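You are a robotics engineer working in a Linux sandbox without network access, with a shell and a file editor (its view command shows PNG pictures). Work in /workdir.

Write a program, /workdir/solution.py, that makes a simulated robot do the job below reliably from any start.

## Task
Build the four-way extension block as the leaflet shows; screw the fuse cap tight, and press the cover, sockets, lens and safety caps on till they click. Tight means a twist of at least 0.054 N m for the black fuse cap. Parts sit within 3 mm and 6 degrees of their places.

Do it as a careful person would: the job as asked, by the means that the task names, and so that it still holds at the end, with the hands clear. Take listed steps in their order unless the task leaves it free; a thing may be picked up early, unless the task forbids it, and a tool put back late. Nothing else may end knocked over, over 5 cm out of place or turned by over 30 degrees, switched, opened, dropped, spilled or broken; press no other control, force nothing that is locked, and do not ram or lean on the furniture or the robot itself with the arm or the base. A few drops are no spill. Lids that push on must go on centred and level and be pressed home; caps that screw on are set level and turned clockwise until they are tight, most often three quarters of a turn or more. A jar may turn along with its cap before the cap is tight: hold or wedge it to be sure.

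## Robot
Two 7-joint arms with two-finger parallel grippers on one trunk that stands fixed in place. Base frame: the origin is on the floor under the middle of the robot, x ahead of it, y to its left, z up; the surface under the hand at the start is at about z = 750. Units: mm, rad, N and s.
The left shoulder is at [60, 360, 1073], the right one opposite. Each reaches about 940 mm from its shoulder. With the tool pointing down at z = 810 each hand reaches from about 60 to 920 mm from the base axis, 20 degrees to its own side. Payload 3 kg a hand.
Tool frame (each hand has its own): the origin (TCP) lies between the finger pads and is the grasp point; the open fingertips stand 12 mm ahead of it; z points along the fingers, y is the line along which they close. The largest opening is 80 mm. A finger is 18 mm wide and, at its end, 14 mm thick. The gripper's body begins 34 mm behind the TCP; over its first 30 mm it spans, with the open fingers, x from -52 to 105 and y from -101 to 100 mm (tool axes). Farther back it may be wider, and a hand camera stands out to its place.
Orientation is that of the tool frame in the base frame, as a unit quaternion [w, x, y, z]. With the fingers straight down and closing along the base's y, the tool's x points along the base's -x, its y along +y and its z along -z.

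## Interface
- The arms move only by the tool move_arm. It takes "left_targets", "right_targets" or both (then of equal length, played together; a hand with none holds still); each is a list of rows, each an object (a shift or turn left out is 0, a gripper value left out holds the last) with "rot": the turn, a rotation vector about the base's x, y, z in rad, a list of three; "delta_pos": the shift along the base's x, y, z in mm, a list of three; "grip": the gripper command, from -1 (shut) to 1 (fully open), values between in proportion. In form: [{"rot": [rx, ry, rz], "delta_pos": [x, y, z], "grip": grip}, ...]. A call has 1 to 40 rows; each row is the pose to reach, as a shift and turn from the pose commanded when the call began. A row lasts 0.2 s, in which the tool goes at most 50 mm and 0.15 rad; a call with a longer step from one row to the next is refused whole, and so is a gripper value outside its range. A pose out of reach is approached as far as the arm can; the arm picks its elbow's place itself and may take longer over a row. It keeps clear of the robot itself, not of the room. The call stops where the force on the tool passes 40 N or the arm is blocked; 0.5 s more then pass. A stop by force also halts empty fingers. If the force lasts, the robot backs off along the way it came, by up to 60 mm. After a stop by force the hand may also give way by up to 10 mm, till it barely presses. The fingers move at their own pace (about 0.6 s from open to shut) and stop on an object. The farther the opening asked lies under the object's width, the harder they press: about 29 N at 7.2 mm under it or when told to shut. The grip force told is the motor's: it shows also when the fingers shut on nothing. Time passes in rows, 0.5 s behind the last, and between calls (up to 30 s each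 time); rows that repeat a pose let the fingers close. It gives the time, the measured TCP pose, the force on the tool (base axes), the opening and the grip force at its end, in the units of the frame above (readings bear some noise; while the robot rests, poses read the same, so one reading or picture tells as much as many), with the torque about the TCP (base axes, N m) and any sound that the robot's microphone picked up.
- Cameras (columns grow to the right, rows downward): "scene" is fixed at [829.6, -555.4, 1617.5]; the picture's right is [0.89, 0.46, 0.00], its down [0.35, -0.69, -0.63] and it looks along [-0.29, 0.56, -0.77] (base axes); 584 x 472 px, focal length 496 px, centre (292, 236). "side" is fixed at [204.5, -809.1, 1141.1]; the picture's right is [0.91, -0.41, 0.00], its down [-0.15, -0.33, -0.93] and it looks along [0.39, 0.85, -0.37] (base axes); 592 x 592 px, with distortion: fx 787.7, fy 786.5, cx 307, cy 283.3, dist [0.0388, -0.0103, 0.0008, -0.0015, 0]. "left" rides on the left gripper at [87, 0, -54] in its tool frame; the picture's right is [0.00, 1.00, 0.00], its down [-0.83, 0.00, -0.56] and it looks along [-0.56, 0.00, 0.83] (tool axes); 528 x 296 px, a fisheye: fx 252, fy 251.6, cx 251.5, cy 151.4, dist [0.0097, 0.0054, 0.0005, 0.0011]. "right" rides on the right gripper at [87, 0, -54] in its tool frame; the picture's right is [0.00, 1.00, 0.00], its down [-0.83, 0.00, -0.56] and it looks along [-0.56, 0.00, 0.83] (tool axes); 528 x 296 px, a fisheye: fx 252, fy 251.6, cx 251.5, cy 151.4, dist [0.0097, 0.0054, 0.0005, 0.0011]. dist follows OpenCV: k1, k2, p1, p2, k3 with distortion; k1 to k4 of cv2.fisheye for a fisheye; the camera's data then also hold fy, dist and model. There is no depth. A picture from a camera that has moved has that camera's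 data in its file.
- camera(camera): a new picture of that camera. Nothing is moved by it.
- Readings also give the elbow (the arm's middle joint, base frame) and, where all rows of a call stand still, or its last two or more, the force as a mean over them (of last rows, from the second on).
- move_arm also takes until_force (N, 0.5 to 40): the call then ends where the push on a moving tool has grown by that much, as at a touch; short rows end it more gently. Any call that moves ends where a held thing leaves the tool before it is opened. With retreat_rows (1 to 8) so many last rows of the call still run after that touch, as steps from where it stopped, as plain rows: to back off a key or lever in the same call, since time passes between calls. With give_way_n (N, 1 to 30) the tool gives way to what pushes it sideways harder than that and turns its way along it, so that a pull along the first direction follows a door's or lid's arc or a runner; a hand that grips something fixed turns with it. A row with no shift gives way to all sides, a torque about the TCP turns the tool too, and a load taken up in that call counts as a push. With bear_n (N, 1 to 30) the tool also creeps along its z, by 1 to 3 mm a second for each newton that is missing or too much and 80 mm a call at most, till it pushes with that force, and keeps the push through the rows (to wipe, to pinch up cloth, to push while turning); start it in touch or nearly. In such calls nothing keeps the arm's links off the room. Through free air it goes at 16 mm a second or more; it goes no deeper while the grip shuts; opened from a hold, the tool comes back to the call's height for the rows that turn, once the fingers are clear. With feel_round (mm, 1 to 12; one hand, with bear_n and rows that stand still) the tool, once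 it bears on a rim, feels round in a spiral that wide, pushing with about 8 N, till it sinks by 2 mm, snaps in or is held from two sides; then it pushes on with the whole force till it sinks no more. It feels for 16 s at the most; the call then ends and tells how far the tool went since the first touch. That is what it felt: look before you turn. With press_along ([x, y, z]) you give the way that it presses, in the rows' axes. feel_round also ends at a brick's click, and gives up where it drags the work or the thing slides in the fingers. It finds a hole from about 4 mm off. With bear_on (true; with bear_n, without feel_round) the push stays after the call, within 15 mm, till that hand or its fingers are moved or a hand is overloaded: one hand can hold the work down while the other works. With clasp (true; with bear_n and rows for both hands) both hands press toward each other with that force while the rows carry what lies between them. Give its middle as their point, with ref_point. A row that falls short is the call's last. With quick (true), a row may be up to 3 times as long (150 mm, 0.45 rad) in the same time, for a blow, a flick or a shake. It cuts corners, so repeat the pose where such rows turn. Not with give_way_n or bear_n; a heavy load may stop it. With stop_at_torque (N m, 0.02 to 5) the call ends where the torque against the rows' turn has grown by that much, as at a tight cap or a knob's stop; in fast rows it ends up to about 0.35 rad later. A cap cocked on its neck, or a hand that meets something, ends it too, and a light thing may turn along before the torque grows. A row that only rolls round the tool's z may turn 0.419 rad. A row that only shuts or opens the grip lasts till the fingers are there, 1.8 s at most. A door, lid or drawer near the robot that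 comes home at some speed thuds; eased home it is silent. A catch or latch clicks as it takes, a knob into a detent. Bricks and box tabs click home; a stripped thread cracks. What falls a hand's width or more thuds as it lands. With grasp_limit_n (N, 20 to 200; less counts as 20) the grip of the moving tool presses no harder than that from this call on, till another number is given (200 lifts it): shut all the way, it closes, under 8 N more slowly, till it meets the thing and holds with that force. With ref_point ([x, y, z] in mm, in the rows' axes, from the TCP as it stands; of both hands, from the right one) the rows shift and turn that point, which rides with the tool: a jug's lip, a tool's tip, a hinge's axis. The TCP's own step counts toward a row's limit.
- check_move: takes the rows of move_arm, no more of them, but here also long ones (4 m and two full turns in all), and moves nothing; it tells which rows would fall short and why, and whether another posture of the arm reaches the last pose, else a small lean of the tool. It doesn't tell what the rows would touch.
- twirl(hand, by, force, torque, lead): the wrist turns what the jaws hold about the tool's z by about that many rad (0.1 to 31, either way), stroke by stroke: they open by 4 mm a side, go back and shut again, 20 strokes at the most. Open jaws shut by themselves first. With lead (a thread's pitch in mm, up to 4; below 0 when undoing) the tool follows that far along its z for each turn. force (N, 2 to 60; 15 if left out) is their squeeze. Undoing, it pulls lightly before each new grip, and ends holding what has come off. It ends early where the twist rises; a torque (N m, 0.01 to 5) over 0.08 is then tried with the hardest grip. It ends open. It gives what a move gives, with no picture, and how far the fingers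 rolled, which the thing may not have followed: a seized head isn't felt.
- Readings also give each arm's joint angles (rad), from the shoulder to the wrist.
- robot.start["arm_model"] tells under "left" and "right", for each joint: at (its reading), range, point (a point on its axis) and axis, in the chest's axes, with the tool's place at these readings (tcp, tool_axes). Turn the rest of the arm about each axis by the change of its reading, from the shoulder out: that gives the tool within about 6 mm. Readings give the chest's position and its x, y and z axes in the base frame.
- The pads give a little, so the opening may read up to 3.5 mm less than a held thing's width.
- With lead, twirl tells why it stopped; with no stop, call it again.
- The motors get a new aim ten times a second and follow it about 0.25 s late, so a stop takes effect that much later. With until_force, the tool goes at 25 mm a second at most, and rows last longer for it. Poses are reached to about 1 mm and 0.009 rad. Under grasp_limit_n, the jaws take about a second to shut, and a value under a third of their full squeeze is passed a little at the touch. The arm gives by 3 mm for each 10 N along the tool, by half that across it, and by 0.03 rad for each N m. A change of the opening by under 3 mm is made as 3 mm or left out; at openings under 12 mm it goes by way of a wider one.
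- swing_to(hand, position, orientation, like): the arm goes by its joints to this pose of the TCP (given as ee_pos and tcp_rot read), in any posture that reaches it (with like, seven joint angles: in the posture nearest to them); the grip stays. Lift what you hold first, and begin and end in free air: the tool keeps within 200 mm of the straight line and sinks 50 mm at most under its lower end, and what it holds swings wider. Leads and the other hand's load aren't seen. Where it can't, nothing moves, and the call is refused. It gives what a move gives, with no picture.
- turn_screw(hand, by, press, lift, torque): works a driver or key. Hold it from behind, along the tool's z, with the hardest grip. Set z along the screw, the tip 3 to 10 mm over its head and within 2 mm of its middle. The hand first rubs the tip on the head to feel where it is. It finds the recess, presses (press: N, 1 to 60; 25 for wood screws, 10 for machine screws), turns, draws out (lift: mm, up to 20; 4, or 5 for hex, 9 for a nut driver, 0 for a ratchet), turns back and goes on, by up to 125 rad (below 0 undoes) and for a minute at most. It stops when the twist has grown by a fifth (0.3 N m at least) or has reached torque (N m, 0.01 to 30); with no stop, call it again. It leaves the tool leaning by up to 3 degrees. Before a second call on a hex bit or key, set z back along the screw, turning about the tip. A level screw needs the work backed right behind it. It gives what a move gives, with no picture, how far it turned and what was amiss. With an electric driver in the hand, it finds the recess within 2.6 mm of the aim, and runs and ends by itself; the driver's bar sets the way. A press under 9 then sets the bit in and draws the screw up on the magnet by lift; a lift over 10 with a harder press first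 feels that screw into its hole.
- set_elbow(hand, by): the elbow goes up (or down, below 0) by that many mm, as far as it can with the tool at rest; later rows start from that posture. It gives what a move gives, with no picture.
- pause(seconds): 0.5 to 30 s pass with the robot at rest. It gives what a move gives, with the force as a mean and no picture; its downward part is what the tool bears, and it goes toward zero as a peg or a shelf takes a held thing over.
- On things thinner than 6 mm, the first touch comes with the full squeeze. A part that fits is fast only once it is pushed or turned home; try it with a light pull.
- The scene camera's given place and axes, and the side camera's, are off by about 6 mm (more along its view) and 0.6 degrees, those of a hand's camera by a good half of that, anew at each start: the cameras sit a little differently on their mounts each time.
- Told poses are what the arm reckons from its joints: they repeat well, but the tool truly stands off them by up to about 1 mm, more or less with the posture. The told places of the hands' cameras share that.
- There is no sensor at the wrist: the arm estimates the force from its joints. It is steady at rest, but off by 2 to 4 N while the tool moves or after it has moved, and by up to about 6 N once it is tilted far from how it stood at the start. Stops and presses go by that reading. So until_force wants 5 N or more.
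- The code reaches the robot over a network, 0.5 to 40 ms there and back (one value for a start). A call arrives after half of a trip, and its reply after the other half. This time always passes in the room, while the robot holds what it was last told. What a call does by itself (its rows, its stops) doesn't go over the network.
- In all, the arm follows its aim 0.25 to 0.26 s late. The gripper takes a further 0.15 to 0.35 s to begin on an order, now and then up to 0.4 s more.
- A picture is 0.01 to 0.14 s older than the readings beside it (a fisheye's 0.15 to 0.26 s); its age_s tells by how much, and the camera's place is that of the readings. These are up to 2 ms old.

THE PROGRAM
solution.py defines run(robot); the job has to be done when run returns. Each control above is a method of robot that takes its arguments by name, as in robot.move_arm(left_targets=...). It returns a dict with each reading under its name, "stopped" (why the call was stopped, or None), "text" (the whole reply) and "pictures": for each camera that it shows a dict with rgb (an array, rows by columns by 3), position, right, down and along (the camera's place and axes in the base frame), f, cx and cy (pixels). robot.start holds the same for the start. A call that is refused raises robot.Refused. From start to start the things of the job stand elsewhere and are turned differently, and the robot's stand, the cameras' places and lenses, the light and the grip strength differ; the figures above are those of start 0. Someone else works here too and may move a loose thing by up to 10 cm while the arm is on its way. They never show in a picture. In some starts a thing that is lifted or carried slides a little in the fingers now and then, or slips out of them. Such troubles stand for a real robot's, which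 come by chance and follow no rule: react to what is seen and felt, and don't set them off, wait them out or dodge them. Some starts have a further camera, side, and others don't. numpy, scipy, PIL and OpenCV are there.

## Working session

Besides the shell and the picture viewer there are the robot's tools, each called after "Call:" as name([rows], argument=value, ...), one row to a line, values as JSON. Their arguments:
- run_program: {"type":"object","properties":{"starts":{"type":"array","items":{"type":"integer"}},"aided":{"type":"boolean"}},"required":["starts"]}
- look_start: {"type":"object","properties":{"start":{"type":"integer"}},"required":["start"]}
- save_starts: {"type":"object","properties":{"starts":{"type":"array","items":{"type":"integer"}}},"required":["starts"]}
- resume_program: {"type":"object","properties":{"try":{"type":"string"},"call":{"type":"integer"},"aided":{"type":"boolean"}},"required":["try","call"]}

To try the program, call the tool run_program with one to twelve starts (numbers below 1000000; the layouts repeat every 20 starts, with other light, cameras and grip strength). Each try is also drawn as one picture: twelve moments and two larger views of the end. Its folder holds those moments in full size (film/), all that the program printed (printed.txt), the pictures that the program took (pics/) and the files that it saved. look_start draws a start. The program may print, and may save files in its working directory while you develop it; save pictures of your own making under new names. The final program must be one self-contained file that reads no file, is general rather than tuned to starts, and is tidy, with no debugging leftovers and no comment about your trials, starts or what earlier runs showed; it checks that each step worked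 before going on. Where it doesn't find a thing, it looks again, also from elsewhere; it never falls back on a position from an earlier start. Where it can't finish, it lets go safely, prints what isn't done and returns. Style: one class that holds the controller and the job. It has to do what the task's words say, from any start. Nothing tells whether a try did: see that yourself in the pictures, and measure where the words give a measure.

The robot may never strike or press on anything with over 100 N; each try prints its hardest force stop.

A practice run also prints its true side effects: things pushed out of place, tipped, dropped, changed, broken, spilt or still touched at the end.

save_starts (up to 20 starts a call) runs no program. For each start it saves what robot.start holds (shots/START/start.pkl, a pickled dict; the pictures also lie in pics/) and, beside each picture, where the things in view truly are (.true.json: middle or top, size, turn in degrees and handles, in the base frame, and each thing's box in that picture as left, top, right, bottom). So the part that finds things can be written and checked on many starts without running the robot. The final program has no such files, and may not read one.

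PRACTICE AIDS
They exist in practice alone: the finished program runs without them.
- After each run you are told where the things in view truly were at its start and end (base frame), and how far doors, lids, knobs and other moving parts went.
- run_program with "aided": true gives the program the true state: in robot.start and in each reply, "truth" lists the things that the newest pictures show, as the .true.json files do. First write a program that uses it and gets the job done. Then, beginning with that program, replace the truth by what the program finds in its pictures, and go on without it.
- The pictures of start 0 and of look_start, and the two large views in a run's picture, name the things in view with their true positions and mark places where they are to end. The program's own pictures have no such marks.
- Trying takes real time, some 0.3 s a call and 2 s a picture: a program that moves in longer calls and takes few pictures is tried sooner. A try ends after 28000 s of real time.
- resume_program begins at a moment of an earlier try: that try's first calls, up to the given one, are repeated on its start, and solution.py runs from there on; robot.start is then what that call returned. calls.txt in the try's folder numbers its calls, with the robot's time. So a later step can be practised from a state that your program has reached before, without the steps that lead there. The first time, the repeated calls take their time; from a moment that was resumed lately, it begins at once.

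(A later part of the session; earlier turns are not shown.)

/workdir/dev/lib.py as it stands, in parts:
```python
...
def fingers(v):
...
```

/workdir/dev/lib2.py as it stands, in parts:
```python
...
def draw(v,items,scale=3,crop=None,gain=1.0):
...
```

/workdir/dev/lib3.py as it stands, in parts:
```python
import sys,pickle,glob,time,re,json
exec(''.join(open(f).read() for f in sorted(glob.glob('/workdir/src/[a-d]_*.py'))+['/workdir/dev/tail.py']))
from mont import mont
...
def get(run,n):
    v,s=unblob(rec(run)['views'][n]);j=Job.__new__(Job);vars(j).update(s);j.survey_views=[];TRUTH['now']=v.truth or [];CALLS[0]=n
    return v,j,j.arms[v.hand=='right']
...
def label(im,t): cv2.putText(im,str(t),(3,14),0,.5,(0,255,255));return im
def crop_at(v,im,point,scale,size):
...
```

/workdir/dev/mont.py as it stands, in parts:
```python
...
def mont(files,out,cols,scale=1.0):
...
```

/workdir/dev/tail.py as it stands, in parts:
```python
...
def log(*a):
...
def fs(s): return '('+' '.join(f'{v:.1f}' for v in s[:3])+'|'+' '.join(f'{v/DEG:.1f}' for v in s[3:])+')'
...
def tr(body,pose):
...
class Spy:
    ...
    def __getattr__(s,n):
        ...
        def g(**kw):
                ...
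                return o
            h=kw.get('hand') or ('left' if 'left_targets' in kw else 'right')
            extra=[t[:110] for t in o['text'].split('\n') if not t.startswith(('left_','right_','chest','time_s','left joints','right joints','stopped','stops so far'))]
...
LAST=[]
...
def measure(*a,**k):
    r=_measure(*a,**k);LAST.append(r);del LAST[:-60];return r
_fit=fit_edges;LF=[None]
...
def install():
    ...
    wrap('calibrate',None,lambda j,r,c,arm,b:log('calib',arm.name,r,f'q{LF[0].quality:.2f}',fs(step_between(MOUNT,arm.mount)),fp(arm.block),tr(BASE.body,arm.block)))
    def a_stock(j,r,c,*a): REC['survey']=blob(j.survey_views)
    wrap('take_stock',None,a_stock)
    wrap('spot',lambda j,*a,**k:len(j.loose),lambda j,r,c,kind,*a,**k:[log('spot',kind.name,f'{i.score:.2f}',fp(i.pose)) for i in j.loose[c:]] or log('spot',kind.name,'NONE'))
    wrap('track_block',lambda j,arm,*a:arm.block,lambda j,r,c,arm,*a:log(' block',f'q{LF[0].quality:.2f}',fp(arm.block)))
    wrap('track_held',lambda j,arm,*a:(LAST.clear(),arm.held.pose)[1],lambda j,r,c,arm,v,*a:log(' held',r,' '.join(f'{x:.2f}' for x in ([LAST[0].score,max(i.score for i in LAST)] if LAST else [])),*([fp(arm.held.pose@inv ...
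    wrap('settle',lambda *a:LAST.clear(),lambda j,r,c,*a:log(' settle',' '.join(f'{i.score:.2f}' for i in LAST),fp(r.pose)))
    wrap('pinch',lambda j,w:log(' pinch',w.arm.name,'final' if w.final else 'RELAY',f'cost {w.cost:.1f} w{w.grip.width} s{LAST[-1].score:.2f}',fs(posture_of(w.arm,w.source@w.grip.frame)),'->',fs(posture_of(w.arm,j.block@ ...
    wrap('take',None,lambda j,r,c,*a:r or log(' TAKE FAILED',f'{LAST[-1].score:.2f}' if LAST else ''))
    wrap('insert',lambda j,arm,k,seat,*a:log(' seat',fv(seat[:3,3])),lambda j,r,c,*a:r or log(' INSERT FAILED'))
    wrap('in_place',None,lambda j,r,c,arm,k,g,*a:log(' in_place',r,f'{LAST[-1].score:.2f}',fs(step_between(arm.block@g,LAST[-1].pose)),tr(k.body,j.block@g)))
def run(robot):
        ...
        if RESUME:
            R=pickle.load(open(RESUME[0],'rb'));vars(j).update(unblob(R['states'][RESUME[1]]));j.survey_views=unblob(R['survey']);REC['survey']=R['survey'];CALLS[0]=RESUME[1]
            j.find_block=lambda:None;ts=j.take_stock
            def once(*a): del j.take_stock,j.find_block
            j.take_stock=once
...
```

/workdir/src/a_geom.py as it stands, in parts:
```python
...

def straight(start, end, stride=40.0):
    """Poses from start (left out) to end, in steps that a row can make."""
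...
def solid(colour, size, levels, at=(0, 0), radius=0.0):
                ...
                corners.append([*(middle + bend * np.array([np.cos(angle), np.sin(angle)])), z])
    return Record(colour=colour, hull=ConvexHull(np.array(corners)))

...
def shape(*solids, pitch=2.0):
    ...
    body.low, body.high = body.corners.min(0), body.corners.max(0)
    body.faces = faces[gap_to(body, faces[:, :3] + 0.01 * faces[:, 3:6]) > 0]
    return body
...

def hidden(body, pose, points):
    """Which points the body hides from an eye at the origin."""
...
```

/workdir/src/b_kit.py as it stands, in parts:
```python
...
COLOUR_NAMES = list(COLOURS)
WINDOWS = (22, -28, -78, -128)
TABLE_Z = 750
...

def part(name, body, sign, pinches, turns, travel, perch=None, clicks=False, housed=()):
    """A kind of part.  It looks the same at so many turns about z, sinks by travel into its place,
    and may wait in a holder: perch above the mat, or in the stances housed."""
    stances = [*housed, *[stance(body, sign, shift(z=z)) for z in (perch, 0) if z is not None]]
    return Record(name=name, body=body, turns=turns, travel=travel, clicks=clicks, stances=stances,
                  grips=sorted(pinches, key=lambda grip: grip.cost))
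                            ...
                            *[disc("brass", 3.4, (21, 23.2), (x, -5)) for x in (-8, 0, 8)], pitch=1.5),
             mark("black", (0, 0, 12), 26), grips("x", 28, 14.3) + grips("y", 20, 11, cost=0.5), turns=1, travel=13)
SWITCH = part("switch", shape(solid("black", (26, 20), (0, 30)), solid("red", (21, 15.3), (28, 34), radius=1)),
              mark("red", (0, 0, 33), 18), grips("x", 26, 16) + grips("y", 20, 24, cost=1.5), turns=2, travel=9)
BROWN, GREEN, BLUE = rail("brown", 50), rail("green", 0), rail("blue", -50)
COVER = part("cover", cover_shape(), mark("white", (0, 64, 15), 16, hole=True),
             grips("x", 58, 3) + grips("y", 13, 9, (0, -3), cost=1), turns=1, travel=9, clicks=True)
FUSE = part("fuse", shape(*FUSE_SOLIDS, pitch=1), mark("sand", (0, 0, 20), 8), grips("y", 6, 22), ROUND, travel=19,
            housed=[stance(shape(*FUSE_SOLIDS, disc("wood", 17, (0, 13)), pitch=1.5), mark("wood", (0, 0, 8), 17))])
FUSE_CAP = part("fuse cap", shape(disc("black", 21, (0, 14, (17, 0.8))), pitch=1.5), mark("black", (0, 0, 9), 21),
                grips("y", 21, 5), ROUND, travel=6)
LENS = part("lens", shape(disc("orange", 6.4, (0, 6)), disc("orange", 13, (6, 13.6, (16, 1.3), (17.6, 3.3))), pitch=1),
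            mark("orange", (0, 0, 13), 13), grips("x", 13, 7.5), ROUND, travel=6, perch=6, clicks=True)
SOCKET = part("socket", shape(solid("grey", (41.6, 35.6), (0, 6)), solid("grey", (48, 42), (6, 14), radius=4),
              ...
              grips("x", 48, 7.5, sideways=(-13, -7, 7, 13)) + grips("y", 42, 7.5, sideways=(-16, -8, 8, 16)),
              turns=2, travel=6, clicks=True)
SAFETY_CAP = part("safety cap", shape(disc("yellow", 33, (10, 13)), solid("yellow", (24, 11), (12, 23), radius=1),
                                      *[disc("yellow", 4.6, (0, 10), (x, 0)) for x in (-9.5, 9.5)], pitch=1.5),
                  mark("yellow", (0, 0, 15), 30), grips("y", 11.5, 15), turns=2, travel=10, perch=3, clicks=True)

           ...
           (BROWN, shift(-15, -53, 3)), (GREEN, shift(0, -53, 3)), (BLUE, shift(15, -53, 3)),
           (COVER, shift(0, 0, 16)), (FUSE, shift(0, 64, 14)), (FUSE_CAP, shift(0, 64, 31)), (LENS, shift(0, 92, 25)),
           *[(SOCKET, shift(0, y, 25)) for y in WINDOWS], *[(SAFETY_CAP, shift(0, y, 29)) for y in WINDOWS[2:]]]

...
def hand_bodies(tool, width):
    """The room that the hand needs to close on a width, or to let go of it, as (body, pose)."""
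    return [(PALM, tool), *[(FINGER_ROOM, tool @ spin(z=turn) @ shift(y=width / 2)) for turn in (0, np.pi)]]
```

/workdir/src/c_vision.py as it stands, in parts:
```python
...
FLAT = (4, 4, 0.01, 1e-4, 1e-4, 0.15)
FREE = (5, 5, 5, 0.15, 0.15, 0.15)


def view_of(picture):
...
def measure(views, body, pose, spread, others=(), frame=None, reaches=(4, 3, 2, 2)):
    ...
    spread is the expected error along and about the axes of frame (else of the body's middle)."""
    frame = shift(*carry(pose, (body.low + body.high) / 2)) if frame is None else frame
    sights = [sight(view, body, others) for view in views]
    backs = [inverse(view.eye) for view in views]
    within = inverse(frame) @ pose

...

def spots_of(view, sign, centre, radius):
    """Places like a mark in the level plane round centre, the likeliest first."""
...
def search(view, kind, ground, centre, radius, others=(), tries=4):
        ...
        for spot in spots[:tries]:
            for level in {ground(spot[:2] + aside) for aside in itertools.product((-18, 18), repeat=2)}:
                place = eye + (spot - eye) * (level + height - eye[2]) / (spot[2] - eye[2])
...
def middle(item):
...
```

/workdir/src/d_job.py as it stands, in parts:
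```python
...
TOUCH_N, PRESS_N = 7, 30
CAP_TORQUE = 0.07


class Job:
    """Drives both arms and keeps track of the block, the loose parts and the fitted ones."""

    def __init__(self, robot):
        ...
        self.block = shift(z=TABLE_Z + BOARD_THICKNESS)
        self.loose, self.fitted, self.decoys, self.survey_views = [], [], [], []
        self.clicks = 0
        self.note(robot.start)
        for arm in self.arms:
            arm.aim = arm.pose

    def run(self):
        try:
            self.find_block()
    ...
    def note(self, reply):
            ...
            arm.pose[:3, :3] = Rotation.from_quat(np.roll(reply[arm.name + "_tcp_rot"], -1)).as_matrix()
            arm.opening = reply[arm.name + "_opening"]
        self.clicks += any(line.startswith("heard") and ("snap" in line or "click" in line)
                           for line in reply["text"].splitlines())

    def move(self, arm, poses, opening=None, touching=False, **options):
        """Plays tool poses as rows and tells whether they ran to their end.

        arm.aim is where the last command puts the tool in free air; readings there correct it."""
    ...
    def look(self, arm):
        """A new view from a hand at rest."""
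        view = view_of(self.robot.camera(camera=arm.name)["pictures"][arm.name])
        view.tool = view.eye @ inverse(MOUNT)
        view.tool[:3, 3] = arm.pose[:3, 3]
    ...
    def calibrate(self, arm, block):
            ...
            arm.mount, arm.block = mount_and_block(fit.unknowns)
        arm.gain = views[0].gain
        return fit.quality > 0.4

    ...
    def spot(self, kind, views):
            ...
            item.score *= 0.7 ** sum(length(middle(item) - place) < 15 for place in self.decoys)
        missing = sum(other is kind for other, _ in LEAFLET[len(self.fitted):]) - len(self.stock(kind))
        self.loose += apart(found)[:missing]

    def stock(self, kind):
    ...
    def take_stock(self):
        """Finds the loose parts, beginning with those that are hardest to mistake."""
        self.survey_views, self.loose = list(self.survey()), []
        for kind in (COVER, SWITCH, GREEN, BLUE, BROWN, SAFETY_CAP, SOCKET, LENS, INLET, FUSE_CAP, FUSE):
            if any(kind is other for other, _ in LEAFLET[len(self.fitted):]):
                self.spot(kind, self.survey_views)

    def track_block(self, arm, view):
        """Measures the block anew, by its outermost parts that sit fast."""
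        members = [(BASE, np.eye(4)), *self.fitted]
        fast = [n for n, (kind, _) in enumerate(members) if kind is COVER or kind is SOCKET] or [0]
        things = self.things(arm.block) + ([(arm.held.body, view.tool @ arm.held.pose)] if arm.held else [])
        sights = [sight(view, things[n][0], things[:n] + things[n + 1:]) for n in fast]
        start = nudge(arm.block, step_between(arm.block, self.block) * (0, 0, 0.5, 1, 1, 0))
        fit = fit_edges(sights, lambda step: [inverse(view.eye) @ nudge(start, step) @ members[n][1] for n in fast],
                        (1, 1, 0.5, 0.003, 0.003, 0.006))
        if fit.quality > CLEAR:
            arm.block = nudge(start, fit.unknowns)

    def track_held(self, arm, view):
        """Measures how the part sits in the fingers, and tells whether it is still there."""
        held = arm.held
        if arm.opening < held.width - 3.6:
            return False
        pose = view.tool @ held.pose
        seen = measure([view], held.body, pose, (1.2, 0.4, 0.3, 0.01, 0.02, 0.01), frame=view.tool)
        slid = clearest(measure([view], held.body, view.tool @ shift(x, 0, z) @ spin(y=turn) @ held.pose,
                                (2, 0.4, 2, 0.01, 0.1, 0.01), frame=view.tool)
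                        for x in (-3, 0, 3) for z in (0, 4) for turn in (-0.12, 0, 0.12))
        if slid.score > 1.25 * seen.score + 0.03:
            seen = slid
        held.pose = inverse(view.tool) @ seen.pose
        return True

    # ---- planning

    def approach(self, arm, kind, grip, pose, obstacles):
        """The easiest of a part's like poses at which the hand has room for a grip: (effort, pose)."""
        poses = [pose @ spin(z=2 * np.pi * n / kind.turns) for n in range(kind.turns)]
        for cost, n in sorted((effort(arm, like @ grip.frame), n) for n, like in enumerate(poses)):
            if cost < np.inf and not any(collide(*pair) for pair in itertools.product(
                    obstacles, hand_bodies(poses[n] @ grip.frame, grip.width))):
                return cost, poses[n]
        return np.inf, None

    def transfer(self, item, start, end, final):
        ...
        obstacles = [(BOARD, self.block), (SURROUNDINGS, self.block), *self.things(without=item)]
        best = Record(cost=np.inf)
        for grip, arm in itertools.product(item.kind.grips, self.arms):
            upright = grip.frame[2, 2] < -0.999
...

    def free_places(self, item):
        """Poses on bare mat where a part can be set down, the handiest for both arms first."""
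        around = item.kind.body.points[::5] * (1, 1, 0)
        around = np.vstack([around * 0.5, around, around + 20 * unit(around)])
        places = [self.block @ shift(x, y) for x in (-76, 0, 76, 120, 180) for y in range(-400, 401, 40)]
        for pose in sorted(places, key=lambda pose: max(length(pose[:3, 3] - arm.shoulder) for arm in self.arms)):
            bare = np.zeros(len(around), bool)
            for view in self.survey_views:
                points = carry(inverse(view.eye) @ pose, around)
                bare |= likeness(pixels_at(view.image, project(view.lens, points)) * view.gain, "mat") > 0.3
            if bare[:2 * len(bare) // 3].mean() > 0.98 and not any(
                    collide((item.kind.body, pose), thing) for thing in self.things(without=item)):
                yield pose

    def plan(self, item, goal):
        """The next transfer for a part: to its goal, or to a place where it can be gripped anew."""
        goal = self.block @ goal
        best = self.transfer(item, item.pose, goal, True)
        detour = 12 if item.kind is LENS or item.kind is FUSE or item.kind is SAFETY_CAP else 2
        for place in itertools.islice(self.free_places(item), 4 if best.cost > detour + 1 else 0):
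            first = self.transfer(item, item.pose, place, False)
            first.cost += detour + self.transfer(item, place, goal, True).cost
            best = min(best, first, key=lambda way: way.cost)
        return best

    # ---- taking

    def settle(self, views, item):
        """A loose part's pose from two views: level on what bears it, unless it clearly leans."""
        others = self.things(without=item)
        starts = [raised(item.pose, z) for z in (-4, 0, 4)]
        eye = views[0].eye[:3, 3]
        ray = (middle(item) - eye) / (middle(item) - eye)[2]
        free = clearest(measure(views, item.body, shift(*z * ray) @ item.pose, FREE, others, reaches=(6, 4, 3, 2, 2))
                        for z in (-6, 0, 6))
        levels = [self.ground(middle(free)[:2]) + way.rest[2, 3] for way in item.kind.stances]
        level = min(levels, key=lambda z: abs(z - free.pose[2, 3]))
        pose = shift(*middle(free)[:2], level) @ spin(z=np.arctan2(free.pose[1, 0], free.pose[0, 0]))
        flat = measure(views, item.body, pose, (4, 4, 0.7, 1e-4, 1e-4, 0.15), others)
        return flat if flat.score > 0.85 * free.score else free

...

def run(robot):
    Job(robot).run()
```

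View /workdir/tmp/m.png

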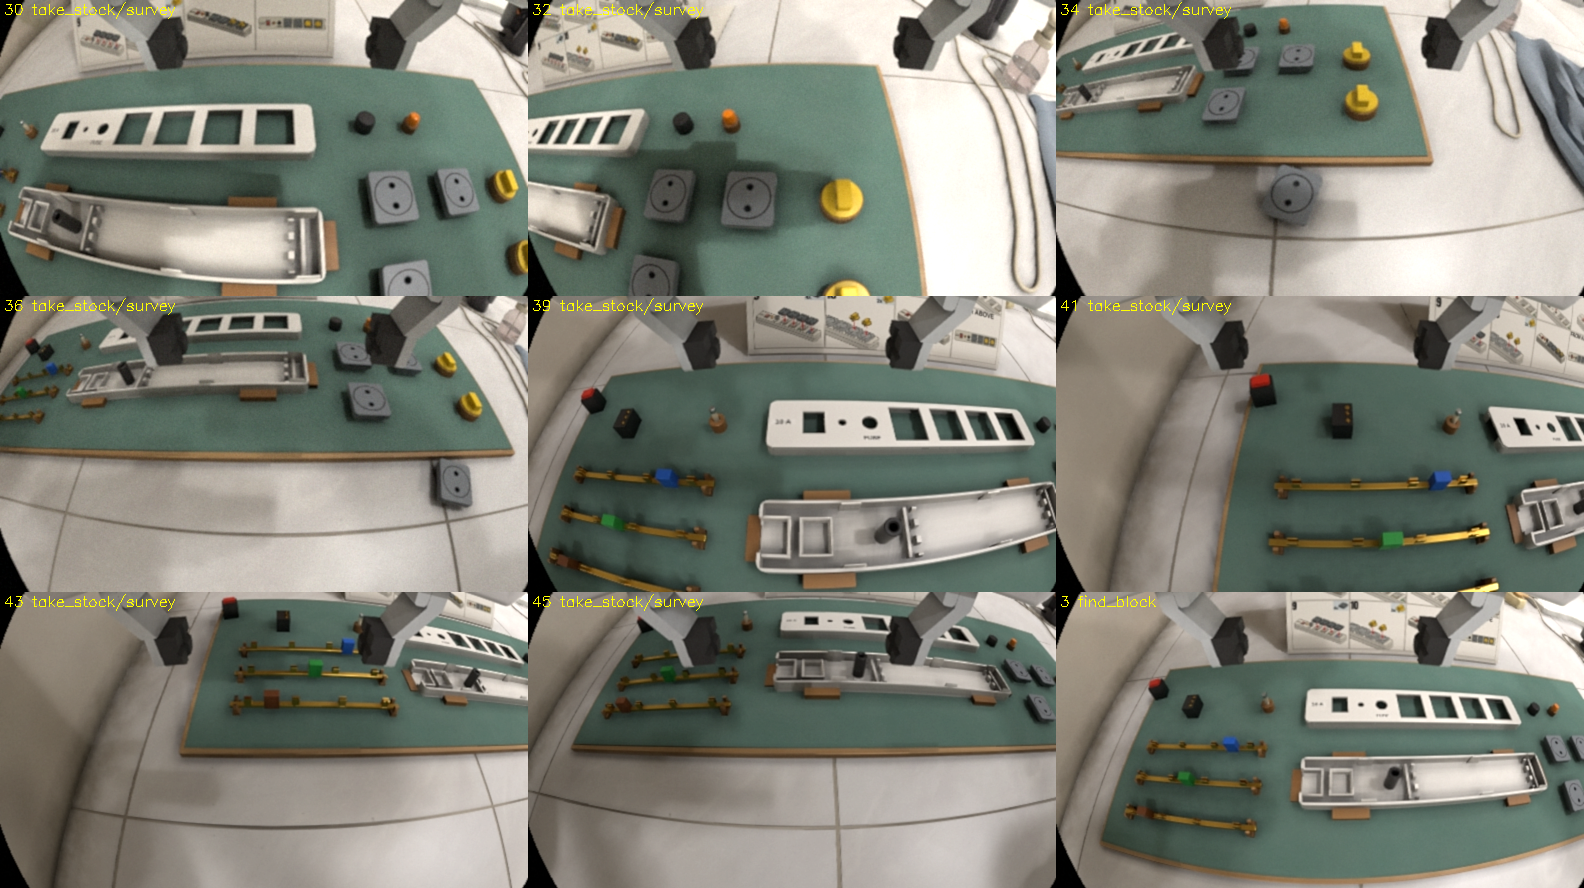

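```bash
cd /workdir && cp -r src /workdir/tmp/src_v1 && python3 - <<'E'
import re
p='src/d_job.py';s=open(p).read()
a=s.index('    def track_block');b=s.index('    # ---- planning')
s=s[:a]+'''    def track_block(self, arm, view):
        """Measures the block anew, by its outermost parts that sit fast."""
        members = [(BASE, np.eye(4)), *self.fitted]
        fast = [n for n, (kind, _) in enumerate(members) if kind is COVER or kind is SOCKET] or [0]
        things = self.things(arm.block) + ([(arm.held.body, view.tool @ arm.held.pose)] if arm.held else [])
        sights = [sight(view, things[n][0], things[:n] + things[n + 1:]) for n in fast]

        def fit_from(start, spread):
            fit = fit_edges(sights, lambda step: [inverse(view.eye) @ nudge(start, step) @ members[n][1] for n in fast],
                            spread)
            return Record(pose=nudge(start, fit.unknowns), score=fit.quality * min(1, fit.support / 20))

        flat = levelled(arm.block, arm.mat_z)
        seen = fit_from(flat, (1, 1, 0.2, 1e-4, 1e-4, 0.005))
        seen = unless_beaten(seen, [fit_from(shift(x, y, 1) @ flat, (3, 3, 1.5, 0.01, 0.03, 0.015))
                                    for x, y in ((0, 0), (0, 7), (0, -7), (5, 0), (-5, 0))])
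        if seen.score > CLEAR:
            arm.block = seen.pose

    def track_held(self, arm, view):
        """Measures how the part sits in the fingers: as it was gripped, unless it clearly slid."""
        held = arm.held

        def fit_from(pose, spread):
            return measure([view], held.body, pose, spread, self.things(arm.block), frame=view.tool)

        gripped = view.tool @ held.gripped
        seen = unmoved = fit_from(gripped, (0.5, 0.3, 0.1, 1e-3, 1e-3, 1e-3))
        seen = unless_beaten(seen, [fit_from(shift(*x * view.tool[:3, 0] - (0, 0, drop)) @ gripped,
                                             (2, 0.3, 1, 1e-3, 1e-3, 1e-3)) for x in (-4, 0, 4) for drop in (0, 3, 7)])
        if held.body.span[:2].min() > BROAD:
            seen = unless_beaten(seen, [fit_from(view.tool @ spin(y=turn) @ inverse(view.tool) @ seen.pose,
                                                 (2, 0.3, 1, 1e-3, 0.1, 1e-3)) for turn in (-0.1, 0, 0.1)])
        held.pose = inverse(view.tool) @ seen.pose
        if seen is not unmoved:
            held.gripped = held.pose

'''+s[b:]
a=s.index('    def free_places');b=s.index('PRODS = ')
s=s[:a]+'''    def free_places(self, item):
        """Poses on bare mat where a part can be set down, the handiest for both arms first."""
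        body, others = item.kind.body, self.things(without=item)
        places = [self.block @ shift(x, y) for x in (-76, 0, 76, 120, 180) for y in range(-400, 401, 40)]
        for pose in sorted(places, key=lambda pose: max(length(pose[:3, 3] - arm.shoulder) for arm in self.arms)):
            covered = carry(inverse(pose) @ self.block, self.covered)[:, :2]
            if not (np.abs(covered) < body.span[:2] / 2 + 14).all(1).any() and not any(
                    collide((body, pose), other) for other in others):
                yield pose

    def plan(self, item, goal):
        """The next transfer for a part: to its goal, or to a place where it can be gripped anew."""
        goal = self.block @ goal
        best = self.transfer(item, item.pose, goal, True)
        detour = 12 if item.kind is LENS or item.kind is FUSE or item.kind is SAFETY_CAP else 2
        tries = 3 if best.cost > detour + 1 else 0
        for place in self.free_places(item) if tries else ():
            first = self.transfer(item, item.pose, place, False)
            if first.cost < np.inf:
                first.cost += detour + self.transfer(item, place, goal, True).cost
            best = min(best, first, key=lambda way: way.cost)
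            tries -= 1 if first.cost < np.inf else 0.2
            if tries <= 0:
                break
        return best

    # ---- taking

    def settle(self, views, item):
        """A loose part's pose from two views: level on what bears it, unless it clearly leans."""
        others, centre = self.things(without=item), middle(item)
        ray = (centre - views[0].eye[:3, 3]) / (centre[2] - views[0].eye[2, 3])
        levels = {ground + way.rest[2, 3] for way in item.kind.stances for ground in levels_near(self.ground, centre)}
        flat = clearest(measure(views, item.body, levelled(shift(*(z - item.pose[2, 3]) * ray) @ item.pose, z),
                                (3, 3, 0.15, 1e-4, 1e-4, 0.15), others, reaches=WIDE) for z in levels)
        leaning = [measure(views, item.body, shift(*z * ray) @ item.pose, FREE, others, reaches=WIDE)
                   for z in (-6, 0, 6)]
        return unless_beaten(flat, leaning, 1.1 if item.body.span[:2].min() > BROAD else 1.4)

    def confirm(self, view, item):
        """Updates a loose part's pose from a close view, and tells whether it is still there."""
        others, kind = self.things(without=item), item.kind
        seen = clearest([measure([view], item.body, shift(*slip) @ item.pose, FLAT, others) for slip in SLIPS]
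                        + search(view, kind, self.ground, middle(item)[:2], 20 + kind.body.span.max() / 4, others))
        if seen.score > CLEAR:
            item.body, item.pose = seen.body, seen.pose
        return seen.score > CLEAR

    def look_for(self, arm, kind, place):
        """Looks round a place for a part that is not where it was thought to be."""
        self.spot(kind, [self.look_from(arm, shift(place[0] - 30, place[1], self.block[2, 3] + 150) @ DOWN)])

    def take(self, way, goal):
        """Looks closely at a part and picks it up; gives the transfer begun, or None."""
        arm, item = way.arm, way.item
        aside = min((way.source @ way.grip.frame @ shift(0, y, -65) for y in (-35, 35)),
                    key=lambda tool: length(tool[:3, 3] - self.block[:3, 3]))
        first = self.look_from(arm, aside)
        if not self.confirm(first, item):
            self.decoys.append(middle(item))
            self.forget(item)
            self.look_for(arm, item.kind, middle(item))
            return None
        way = self.plan(item, goal)
        if way.arm is not arm:
            return None
        item.pose = way.source
        second = self.look_from(arm, raised(item.pose @ way.grip.frame, 25), way.grip.width + 14)
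        item.pose = self.settle([first, second], item).pose
        seen = measure([second], item.body, item.pose, (1, 1, 0.01, 1e-4, 1e-4, 0.03), self.things(without=item))
        if seen.score < 0.8 * CLEAR:
            return None
        item.pose = seen.pose
        way = self.plan(item, goal)
        return way if way.arm is arm and self.pinch(way) else None

    def pinch(self, way):
        """Closes the fingers on a measured part and lifts it; tells whether they met its width."""
        arm, grip = way.arm, way.grip
        tool = way.source @ grip.frame
        if not self.travel(arm, raised(tool, 22), grip.width + 9) or self.lower(arm, tool, TOUCH_N, 4) > 2.5:
            self.rise(arm, 30)
            self.take_stock()
            return False
        self.set_opening(arm, 0)
        if abs(arm.opening - grip.width + 0.7) > 2.5:
            self.set_opening(arm, max(arm.opening, grip.width) + 8)
            self.rise(arm, 30)
            return False
        offset = step_between(np.eye(4), inverse(arm.pose) @ tool) * (1, 0, 1, 0, 1, 0)
        pose = nudge(np.eye(4), offset) @ inverse(grip.frame)
        arm.held = Record(body=way.item.kind.body, pose=pose, gripped=pose, way=way, opening=arm.opening)
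        self.forget(way.item)
        self.rise(arm, 25)
        return True

    # ---- fitting

    def line_up(self, arm, target, heights):
        """Brings the held part over a pose on the block; gives the tool pose that seats it, or None."""
        for height in heights:
            if arm.held:
                self.travel(arm, raised(arm.block @ target @ inverse(arm.held.pose), height))
            view = self.look(arm)
            if not arm.held:
                return None
            self.track_held(arm, view)
            self.track_block(arm, view)
        return arm.block @ target @ inverse(arm.held.pose)

    def rub(self, arm, seat, offsets):
        """Slides the held part through offsets from its seat under a light push; tells whether it sank."""
        height = arm.pose[2, 3]
        self.move(arm, [shift(x, y, height - seat[2, 3] - 1.8) @ seat for x, y in offsets], touching=True)
        return arm.pose[2, 3] < height - 0.6

    def insert(self, arm, kind, seat):
        """Lowers the held part into its place, feeling round where it catches; tells whether it is in."""
        clicks, pressed = self.clicks, 0
        self.move(arm, straight(arm.aim, raised(seat, kind.travel + 3)))
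        for arc in [None, *SPIRAL]:
            if not arm.held:
                return False
            if arc is not None and not self.rub(arm, seat, arc):
                continue
            left = self.lower(arm, shift(z=seat[2, 3] - arm.aim[2, 3] - 4) @ arm.aim, TOUCH_N) - 4
            if kind.clicks and left < kind.slack and self.clicks == clicks:
                self.press(arm)
                pressed += 1
            if self.clicks > clicks or pressed > 1 or left < kind.slack and not kind.clicks:
                return True
        return pressed > 0

    def press(self, arm, force=PRESS_N):
        self.lower(arm, raised(arm.aim, -20), force, 1.0)

    def release(self, arm):
        """Takes the load off the fingers, opens them and rises."""
        arm.held = None
        self.move(arm, [shift(*arm.pose[:3, 3] - arm.aim[:3, 3]) @ arm.aim], touching=True)
        self.set_opening(arm, max(arm.opening + 8, 13))
        self.rise(arm, 35)

    def set_down(self, arm, pose):
        """Leaves the held part at a pose on the table."""
        kind = arm.held.way.item.kind
        seat = self.line_up(arm, inverse(arm.block) @ pose, [kind.travel + 8])
        if seat is not None:
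            self.lower(arm, raised(seat, -5), TOUCH_N)
        if arm.held:
            self.loose.append(Record(kind=kind, body=kind.body, pose=pose))
            self.release(arm)

    def screw_tight(self, arm):
        """Turns the cap on its thread till the twist says twice running that it is tight."""
        tight = 0
        for _ in range(6):
            reply = self.robot.twirl(hand=arm.name, by=12, force=15, torque=CAP_TORQUE, lead=1.5)
            self.note(reply)
            arm.aim = arm.pose
            tight = tight + 1 if "torque" in (reply["stopped"] or "") else 0
            if tight == 2 or arm.opening < 5:
                break
        return tight == 2

    def prod(self, arm, point):
        """Presses on a point of the block with the shut fingers."""
        ways = [shift(*carry(arm.block, point)) @ spin(z=yaw) @ grip.frame
                for grip in PRODS for yaw in np.arange(4) * np.pi / 4]
        tool = min(ways, key=lambda tool: effort(arm, tool) + 30 * (1 + tool[2, 2]))
        self.travel(arm, raised(tool, 12), 0)
        self.lower(arm, raised(tool, -4), TOUCH_N)
        self.press(arm, PRESS_N + 5)
        self.rise(arm, 35)

    def inspect(self, arm, kind, goal):
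        """Where a part that was let go at its goal has come to lie, or None if it is not there."""
        view = self.look(arm)
        self.fitted.append((kind, goal))
        self.track_block(arm, view)
        self.fitted.pop()
        home, others, tip = arm.block @ goal, self.things(arm.block), min(kind.travel / kind.body.span[1], 0.2)
        seen = unless_beaten(measure([view], kind.body, home, (1.5, 1.5, 0.3, 1e-3, 1e-3, 0.04), others),
                             [measure([view], kind.body, home @ shift(z=share * kind.travel) @ spin(x=turn), FREE, others)
                              for share, turn in ((0, 0), (1, 0), (0.5, tip), (0.5, -tip))], 1.5)
        return seen if seen.score > FAINT else None

    def mount(self, way):
        """Brings the held part home; tells whether it sits there as it should."""
        arm, kind, clicks = way.arm, way.item.kind, self.clicks
        for heights in ((30, 6), (6,), (6,)):
            seat = self.line_up(arm, way.target, np.add(heights, kind.travel))
            if seat is None:
                return False
            if self.insert(arm, kind, seat):
                break
        else:
            if arm.held:
                self.set_down(arm, way.source)
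            return False
        fast = self.screw_tight(arm) if kind is FUSE_CAP else False
        self.release(arm)
        seen = self.inspect(arm, kind, way.target)
        sits = seen is not None and misfit(kind.body, seen.pose, arm.block @ way.target) < 3.5
        for y in (-53, 78, -153) if kind is COVER else (0,):
            if sits and kind.clicks and self.clicks == clicks:
                self.prod(arm, carry(way.target, (0, y, kind.body.high[2])))
        if self.clicks > clicks if kind.clicks else fast if kind is FUSE_CAP else sits:
            return True
        if seen is not None:
            self.loose.append(Record(kind=kind, body=kind.body, pose=seen.pose))
        return False

    def fit(self, kind, goal):
        """Does one step of the leaflet.  Of like parts the lowest goes first, while there is most room."""
        for _ in range(10):
            ways = [self.plan(item, goal) for item in self.stock(kind)]
            way = min(ways, key=lambda way: way.cost + way.item.pose[2, 3] / 10, default=None)
            if way is None or way.arm is None:
                self.take_stock()
                continue
            way = self.take(way, goal)
            if way is None:
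                continue
            if not way.final:
                self.set_down(way.arm, self.block @ way.target)
            elif self.mount(way):
                self.fitted.append((kind, goal))
                return
            if self.missing(kind):
                self.look_for(way.arm, kind, way.arm.pose[:2, 3])
        raise RuntimeError(f"the {kind.name} could not be fitted")


'''+s[b:]
def rep(a,b):
    global s
    assert s.count(a)==1,(s.count(a),a)
    s=s.replace(a,b)
rep('best = Record(cost=np.inf)\n','best = Record(cost=np.inf, arm=None, item=item)\n')
rep('''        self.loose, self.fitted, self.decoys, self.survey_views = [], [], [], []
''','''        self.loose, self.fitted, self.decoys = [], [], []
        self.covered = np.mgrid[-100:215:5, -440:440:5, 0:1].reshape(3, -1).T
''')
rep('''            arm.opening = reply[arm.name + "_opening"]
''','''            arm.opening = reply[arm.name + "_opening"]
            if arm.held and arm.opening < min(arm.held.opening - 3, 0.6 * arm.held.opening):
                arm.held = None
        self.listen(reply)

    def listen(self, reply):
''')
rep('''        view = view_of(self.robot.camera(camera=arm.name)["pictures"][arm.name])
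''','''        self.note(self.robot.pause(seconds=0.5))
        reply = self.robot.camera(camera=arm.name)
        self.listen(reply)
        view = view_of(reply["pictures"][arm.name])
''')
rep('''for turn in (0, np.pi)]
        return view
''','''for turn in (0, np.pi)]
        if all(other.gain is not None for other in self.arms):
            shown = pixels_at(view.image, project(view.lens, carry(inverse(view.eye) @ self.block, self.covered)))
            self.covered = self.covered[likeness(shown * view.gain, "mat") < 0.6]
        return view
''')
rep('''        arm.gain = views[0].gain
''','''        arm.gain, arm.mat_z = views[0].gain, arm.block[2, 3]
''')
rep('''        missing = sum(other is kind for other, _ in LEAFLET[len(self.fitted):]) - len(self.stock(kind))
        self.loose += apart(found)[:missing]
''','''        self.loose += apart(found)[:self.missing(kind)]

    def missing(self, kind):
        return sum(other is kind for other, _ in LEAFLET[len(self.fitted):]) - len(self.stock(kind))
''')
rep('''        self.survey_views, self.loose = list(self.survey()), []''','''        views, self.loose = list(self.survey()), []''')
rep('''            if any(kind is other for other, _ in LEAFLET[len(self.fitted):]):
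                self.spot(kind, self.survey_views)''','''            if self.missing(kind):
                self.spot(kind, views)''')
rep('''CAP_TORQUE = 0.07
''','''CAP_TORQUE = 0.07
BROAD = 40
SLIPS = (0, 0), (4, 0), (-4, 0), (0, 4), (0, -4)
SPIRAL = np.reshape([(0.16 * angle * np.sin(angle), 0.16 * angle * np.cos(angle))
                     for angle in np.sqrt(np.arange(1, 61) * 9.0)], (-1, 3, 2))
''')
rep('''        for arm in self.arms:
            self.park(arm)
''','''        for arm in self.arms:
            if arm.held:
                self.set_down(arm, arm.held.way.source)
            self.park(arm)
''')
rep('''        kind = arm.held.way.item.kind
        seat = self.line_up(arm, inverse(arm.block) @ pose, [kind.travel + 8])
        if seat is not None:
            self.lower(arm, raised(seat, -5), TOUCH_N)
        if arm.held:
''','''        seat = self.line_up(arm, inverse(arm.block) @ pose, [22])
        if seat is not None:
            self.lower(arm, raised(seat, -5), TOUCH_N)
        if arm.held:
            kind = arm.held.way.item.kind
''')
open(p,'w').write(s)

p='src/a_geom.py';s=open(p).read()
rep('''def straight(''','''def levelled(pose, z):
    return shift(*pose[:2, 3], z) @ spin(z=np.arctan2(pose[1, 0], pose[0, 0]))


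def straight(''')
rep('''    body.faces = faces''','''    body.span = body.high - body.low
    body.faces = faces''')
rep('''def hidden(''','''def misfit(body, pose, other_pose):
    """How far the body's corners lie apart at two poses, at most."""
    return length(carry(pose, body.corners) - carry(other_pose, body.corners)).max()


def hidden(''')
open(p,'w').write(s)

p='src/c_vision.py';s=open(p).read()
rep('''FREE = (5, 5, 5, 0.15, 0.15, 0.15)
''','''FREE = (5, 5, 5, 0.15, 0.15, 0.15)
WIDE = (7, 5, 4, 3, 2, 2)
''')
rep('''def spots_of(''','''def unless_beaten(expected, rivals, margin=1.25):
    """The expected finding, or the clearest rival if that is clearer by the margin."""
    rival = clearest(rivals)
    return rival if rival.score > margin * expected.score + 0.03 else expected


def levels_near(ground, place):
    return {ground(place[:2] + aside) for aside in itertools.product((-18, 18), repeat=2)}


def spots_of(''')
rep("{ground(spot[:2] + aside) for aside in itertools.product((-18, 18), repeat=2)}:","levels_near(ground, spot):")
rep('''    frame = shift(*carry(pose, (body.low + body.high) / 2)) if frame is None else frame
''','''    frame = shift(*carry(pose, (body.low + body.high) / 2)) if frame is None else frame
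    if body.round and abs(pose[:3, 2] @ frame[:3, 2]) > 0.9:
        spread = (*spread[:5], 1e-4)
''')
s=s.replace('\n\n\n\ndef','\n\n\ndef')
open(p,'w').write(s)

p='src/a_geom.py';s=open(p).read()
rep('''    body.span = body.high - body.low
''','''    body.span = body.high - body.low
    body.round = length(body.corners[:, :2]).max() < 0.501 * body.span[:2].min() and all(s.round for s in solids)
''')
rep("return Record(colour=colour, hull=ConvexHull(np.array(corners)))","return Record(colour=colour, hull=ConvexHull(np.array(corners)), round=2 * radius == max(size) and not any(at))")
rep("length(body.corners[:, :2]).max() < 0.501 * body.span[:2].min() and all(s.round for s in solids)","all(item.round for item in solids)")
open(p,'w').write(s)

p='src/b_kit.py';s=open(p).read()
rep('''travel, perch=None, clicks=False, housed=()):
    """A kind of part.  It looks the same at so many turns about z, sinks by travel into its place,
    and may wait''','''travel, slack=1.5, perch=None, clicks=False, housed=()):
    """A kind of part.  It looks the same at so many turns about z, sinks by travel into its place (less
    slack under a light push), and may wait''')
rep("travel=travel, clicks","travel=travel, slack=slack, clicks")
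rep('shape(disc("black", 21, (0, 14, (17, 0.8))), pitch=1.5)','shape(disc("black", 20.4, ((0, 0.7), 3, 13.5, (17, 0.7))), pitch=1.5)')
rep("ROUND, travel=6)","ROUND, travel=9, slack=4.5)")
rep("ROUND, travel=19,","ROUND, travel=19, slack=5,")
rep("turns=1, travel=9, clicks=True)","turns=1, travel=9, slack=2.5, clicks=True)")
rep("travel=6, perch=6, clicks=True)","travel=6, slack=3.5, perch=6, clicks=True)")
rep("travel=6, clicks=True)","travel=6, slack=3.5, clicks=True)")
rep("travel=10, perch=3, clicks=True)","travel=10, slack=6, perch=3, clicks=True)")
rep("turns=1, travel=13)","turns=1, travel=13, slack=2)")
rep("turns=2, travel=9)","turns=2, travel=9, slack=3)")
rep("shift(0, 64, 31)","shift(0, 64, 37)")
rep("WINDOWS = (22, -28, -78, -128)","WINDOWS = (-128, -28, -78, 22)")
rep("for y in WINDOWS[2:]]","for y in (-78, -128)]")
open(p,'w').write(s)

p='dev/tail.py';s=open(p).read()
a=s.index("    def a_stock");b=s.index("    wrap('spot'")
s=s[:a]+s[b:]
a=s.index("    wrap('track_block'");b=s.index("    wrap('pinch'")
s=s[:a]+'''    wrap('track_block',lambda *a:UB.clear(),lambda j,r,c,arm,*a:log(' block',*UB,fp(arm.block),tr(BASE.body,arm.block)))
    wrap('track_held',lambda j,arm,*a:(UB.clear(),arm.held.gripped)[1],lambda j,r,c,arm,v,*a:log(' held',*UB,fp(arm.held.pose@inverse(c)),tr(arm.held.body,v.tool@arm.held.pose)))
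    wrap('settle',lambda *a:UB.clear(),lambda j,r,c,*a:log(' settle',*UB,fp(r.pose)))
    wrap('confirm',lambda *a:LAST.clear(),lambda j,r,c,v,it:log(' confirm',r,f'{max(i.score for i in LAST[:5]):.2f} {max(i.score for i in LAST):.2f}',fp(it.pose)))
'''+s[b:]
a=s.index("    wrap('in_place'");b=s.index("def run(robot)")
s=s[:a]+'''    wrap('inspect',None,lambda j,r,c,arm,k,g,*a:log(' inspect',UB[-1],*(['NONE'] if r is None else [fs(step_between(arm.block@g,r.pose)),f'misfit {misfit(k.body,r.pose,arm.block@g):.1f}']),tr(k.body,j.block@g)))
    wrap('mount',None,lambda j,r,c,*a:r or log(' MOUNT FAILED'))
UB=[]
_ub=unless_beaten
def unless_beaten(e,rv,*a):
    r=_ub(e,rv,*a);UB.append(f"{e.score:.2f}{'>' if r is e else '<<'}{clearest(rv).score:.2f}");return r
'''+s[b:]
rep("j.survey_views=unblob(R['survey']);REC['survey']=R['survey'];","[vars(a).setdefault('mat_z',762.3) for a in j.arms];")
rep("def once(*a): del j.take_stock,j.find_block","def once(*a): del j.take_stock,j.find_block")
rep("            h=kw.get('hand')","            if n=='pause' and 'heard' not in o['text']: return o\n            h=kw.get('hand')")
rep("del LAST[:-60]","del LAST[300:-60]")
open(p,'w').write(s)
E
dev/build.sh && cd dev && sed -i 's/;j.survey_views=\[\]/;[vars(a).setdefault("mat_z",762.3) for a in j.arms];[a.held and vars(a.held).setdefault("gripped",a.held.pose) for a in j.arms]/' lib3.py && cat > t8.py <<'E'
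from lib3 import *
install()
R='007_start2'
for n in (47,95,117,139,159,185,204,223,274,327):
    v,j,arm=get(R,n);v2,_,_=get(R,n+2)
    it=min(j.loose,key=lambda i:length(carry(i.pose,i.kind.grips[0].frame[:3,3])[:2]-v2.tool[:2,3]))
    print(it.kind.name);j.confirm(v,it);s=j.settle([v,v2],it);print('    ',tr(it.body,s.pose))
for n in (55,103,125,147,167,169,193,212,231,282,347,400,453):
    v,j,arm=get(R,n);j.track_held(arm,v);j.track_block(arm,v)
E
OMP_NUM_THREADS=1 python3 t8.py
```

```text
inlet
[49]  confirm True 0.67 0.67 (695.1 339.8 762.3|0.0 0.0 -0.5)
[49]  settle 0.61>0.62 (694.9 340.0 762.5|0.0 -0.0 -0.1)
     T-err(-0.1 -0.0 1.1) yaw -0 Ttilt 0
switch
[97]  confirm True 0.39 0.39 (735.8 426.7 762.3|-0.0 0.0 -78.0)
[97]  settle 0.40>0.50 (735.8 427.3 762.3|-0.0 0.0 -77.6)
     T-err(0.8 0.3 0.3) yaw 0 Ttilt 0
brown rail
[119]  confirm True 0.40 0.41 (528.5 306.7 762.3|0.0 -0.0 -0.0)
[119]  settle 0.44>0.45 (524.6 305.1 768.5|0.0 -0.0 0.1)
     T-err(-0.4 0.1 0.2) yaw 0 Ttilt 0
green rail
[141]  confirm True 0.41 0.54 (574.4 305.8 768.3|0.0 -0.0 -0.0)
[141]  settle 0.44>0.47 (574.8 305.1 768.6|0.0 -0.0 -0.1)
     T-err(-0.2 0.1 0.3) yaw -0 Ttilt 0
blue rail
[161]  confirm True 0.54 0.54 (625.0 305.0 768.3|0.0 -0.0 -0.1)
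[161]  settle 0.53>0.55 (624.9 305.0 768.4|0.0 -0.0 0.0)
     T-err(-0.1 0.0 0.2) yaw 0 Ttilt 0
cover
[187]  confirm True 0.70 0.70 (689.9 0.9 762.3|0.0 -0.0 0.0)
[187]  settle 0.81>0.83 (690.1 0.3 762.0|0.0 -0.0 0.0)
     T-err(0.1 0.3 0.5) yaw 0 Ttilt 0
fuse
[206]  confirm True 0.61 0.62 (695.1 220.4 762.3|-0.0 0.0 -135.0)
[206]  settle 0.59>0.63 (695.0 220.2 762.4|0.0 0.0 -135.0)
     T-err(-0.0 0.2 0.4) yaw -0 Ttilt 0
fuse cap
[225]  confirm True 0.63 0.63 (700.3 -219.9 762.3|0.0 -0.0 -165.1)
[225]  settle 0.58>0.60 (700.3 -219.7 762.3|-0.0 -0.0 -165.1)
     T-err(0.3 0.3 0.8) yaw -0 Ttilt 0
lens
[276]  confirm True 0.53 0.65 (700.7 -274.6 768.3|0.0 -0.0 -165.0)
[276]  settle 0.60>0.62 (700.5 -274.6 768.4|0.0 -0.0 -165.0)
     T-err(0.5 0.4 0.2) yaw 0 Ttilt 0
socket
[329]  confirm True 0.55 0.56 (535.3 -230.0 762.3|-0.0 -0.0 0.4)
[329]  settle 0.59>0.64 (535.3 -229.8 762.1|-0.0 -0.0 0.0)
     T-err(0.3 0.2 0.1) yaw 0 Ttilt 0
[55]  held 0.24<<0.68 (-4.4 0.2 -1.1|-0.0 -0.0 0.0) T-err(0.1 1.4 1.6) yaw -0 Ttilt 0
[55]  block 0.62>0.63 (580.1 -0.0 762.4|0.0 -0.0 0.1) T-err(0.1 -0.0 0.8) yaw 0 Ttilt 0
[103]  held 0.41>0.49 (-1.6 -0.2 -0.1|0.0 -0.0 -0.0) T-err(-0.4 -3.2 -2.4) yaw 0 Ttilt 4
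[103]  block 0.62>0.62 (580.7 -0.1 762.4|0.0 -0.0 0.1) T-err(-0.3 0.9 0.8) yaw 0 Ttilt 0
[125]  held 0.60>0.60 (-0.6 -0.0 -0.0|-0.0 -0.0 0.0) T-err(0.3 0.7 0.6) yaw 0 Ttilt 0
[125]  block 0.62>0.63 (581.5 0.7 762.4|-0.0 -0.0 0.1) T-err(1.5 0.7 0.7) yaw 0 Ttilt 0
[147]  held 0.61>0.67 (0.4 0.2 0.1|0.1 0.0 -0.1) T-err(-0.8 0.1 1.0) yaw -0 Ttilt 0
[147]  block 0.65>0.66 (580.8 0.0 762.1|0.0 -0.0 0.1) T-err(-0.2 0.0 0.4) yaw 0 Ttilt 0
[167]  held 0.66>0.66 (0.1 0.0 0.0|-0.1 -0.0 0.1) T-err(-0.0 -0.3 0.8) yaw -0 Ttilt 0
[167]  block 0.72>0.72 (580.6 -0.3 762.1|0.0 0.0 0.1) T-err(-0.4 -0.3 0.5) yaw 0 Ttilt 0
[169]  held 0.28<<0.56 (0.5 -0.0 2.5|0.1 -0.0 -0.1) T-err(-0.7 -0.1 1.0) yaw 0 Ttilt 1
[169]  block 0.66>0.67 (580.4 0.9 761.7|0.0 -0.0 0.1) T-err(-0.6 0.9 0.1) yaw 0 Ttilt 0
[193]  held 0.55>0.55 0.55>0.55 (0.1 -0.1 -0.0|0.0 0.0 -0.1) T-err(0.2 0.1 -0.1) yaw -1 Ttilt 0
[193]  block 0.00>0.00 (579.3 0.2 762.1|0.2 0.1 0.3) T-err(-0.6 0.1 0.5) yaw 0 Ttilt 0
[212]  held 0.47>0.48 (-0.3 -0.3 -0.0|0.0 -0.0 0.0) T-err(-0.3 0.1 1.1) yaw -1 Ttilt 0
[212]  block 0.76>0.77 (580.2 0.8 761.9|0.0 0.0 0.2) T-err(0.2 0.8 0.3) yaw 0 Ttilt 0
[231]  held 0.79>0.80 (1.0 -0.0 0.1|-0.0 -0.0 -0.0) T-err(-0.0 0.4 -0.4) yaw 0 Ttilt 0
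[231]  block 0.72>0.75 (581.0 -0.3 762.4|0.0 -0.0 0.3) T-err(1.0 -0.3 0.7) yaw 0 Ttilt 0
[282]  held 0.44>0.55 (0.5 -0.1 0.0|0.0 0.0 -0.0) T-err(-0.2 0.1 1.0) yaw 0 Ttilt 0
[282]  block 0.43<<0.97 (581.4 5.0 764.0|0.6 0.0 -0.0) T-err(0.4 -0.1 0.3) yaw -0 Ttilt 0
[347]  held 0.54>0.57 0.54>0.63 (-0.9 -0.1 -0.0|0.0 0.0 -0.0) T-err(-0.4 2.5 0.0) yaw -0 Ttilt 0
[347]  block 0.60<<0.88 (580.4 6.5 763.6|0.6 0.1 0.0) T-err(0.4 0.3 -0.1) yaw 0 Ttilt 0
[400]  held 0.56>0.55 0.56>0.59 (-1.2 -0.1 0.0|0.0 0.0 0.0) T-err(-0.3 2.6 -1.6) yaw 0 Ttilt 1
[400]  block 0.61>0.76 (580.8 -4.4 762.6|-0.0 -0.0 0.1) T-err(-0.2 -11.4 -1.1) yaw 0 Ttilt 0
[453]  held 0.53>0.53 0.53>0.54 (-1.2 -0.0 -0.1|0.0 0.0 -0.0) T-err(-0.2 2.8 -0.8) yaw 0 Ttilt 0
[453]  block 0.54>0.60 (581.0 -2.3 762.3|0.0 0.0 0.2) T-err(-0.0 -10.3 -1.3) yaw 0 Ttilt 0
```

```bash
cd /workdir/dev && export OMP_NUM_THREADS=1 && cat > t8.py <<'E'
from lib3 import *
ims=[]
for n,d in ((347,(0,-1.6,.3)),(349,(0,-2.3,.3)),(400,(0,-1.7,1.3)),(453,(0,-1.1,.7))):
    v,j,arm=get('007_start2',n)
    pose=shift(*d)@v.tool@arm.held.pose
    print(tr(SOCKET.body,pose),fp(v.tool),[t for t in v.truth if 'socket' in t['name'] and t['centre'][2]>800])
    im=draw(v,[(SOCKET.body,pose)],4.5,gain=float(v.gain[1])*1.5)
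    ims.append(label(crop_at(v,im,carry(pose,(0,0,7)),4.5,(160,100)),n))
mont(ims,'/workdir/tmp/m.png',2)
E
python3 t8.py
```

```text
T-err(-0.4 0.1 0.3) yaw -0 Ttilt 0 (579.5 17.5 844.3|-126.9 127.4 -0.2) [{'name': 'grey socket insert', 'centre': [580.0, 16.0, 832.0], 'size': [42.0, 48.0, 14.0], 'yaw': -90.0, 'tilt': 0, 'foot_top_z': [825.0, 840.0]}]
T-err(0.1 0.1 -0.1) yaw -0 Ttilt 1 (581.1 17.4 818.9|-126.3 126.8 1.4) [{'name': 'grey socket insert', 'centre': [581.0, 16.0, 807.0], 'size': [42.0, 48.0, 14.0], 'yaw': -90.0, 'tilt': 1, 'foot_top_z': [799.0, 815.0]}]
T-err(-0.4 -0.3 -0.3) yaw 0 Ttilt 1 (580.5 -33.0 842.0|-127.2 126.8 -0.2) [{'name': 'grey socket insert', 'centre': [582.0, 26.0, 801.0], 'size': [42.0, 48.0, 14.0], 'yaw': -90.0, 'tilt': 4, 'foot_top_z': [792.0, 809.0]}, {'name': 'grey socket insert', 'centre': [581.0, -34.0, 832.0], 'size': [42.0, 48.0, 14.0], 'yaw': -90.0, 'tilt': 1, 'foot_top_z': [824.0, 839.0]}]
T-err(-0.3 0.5 -0.2) yaw 0 Ttilt 0 (580.7 -81.1 842.2|-127.4 126.9 -0.1) [{'name': 'grey socket insert', 'centre': [582.0, 27.0, 801.0], 'size': [42.0, 48.0, 14.0], 'yaw': -90.0, 'tilt': 4, 'foot_top_z': [792.0, 809.0]}, {'name': 'grey socket insert', 'centre': [581.0, -83.0, 831.0], 'size': [42.0, 48.0, 14.0], 'yaw': -90.0, 'tilt': 0, 'foot_top_z': [823.0, 838.0]}]
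```

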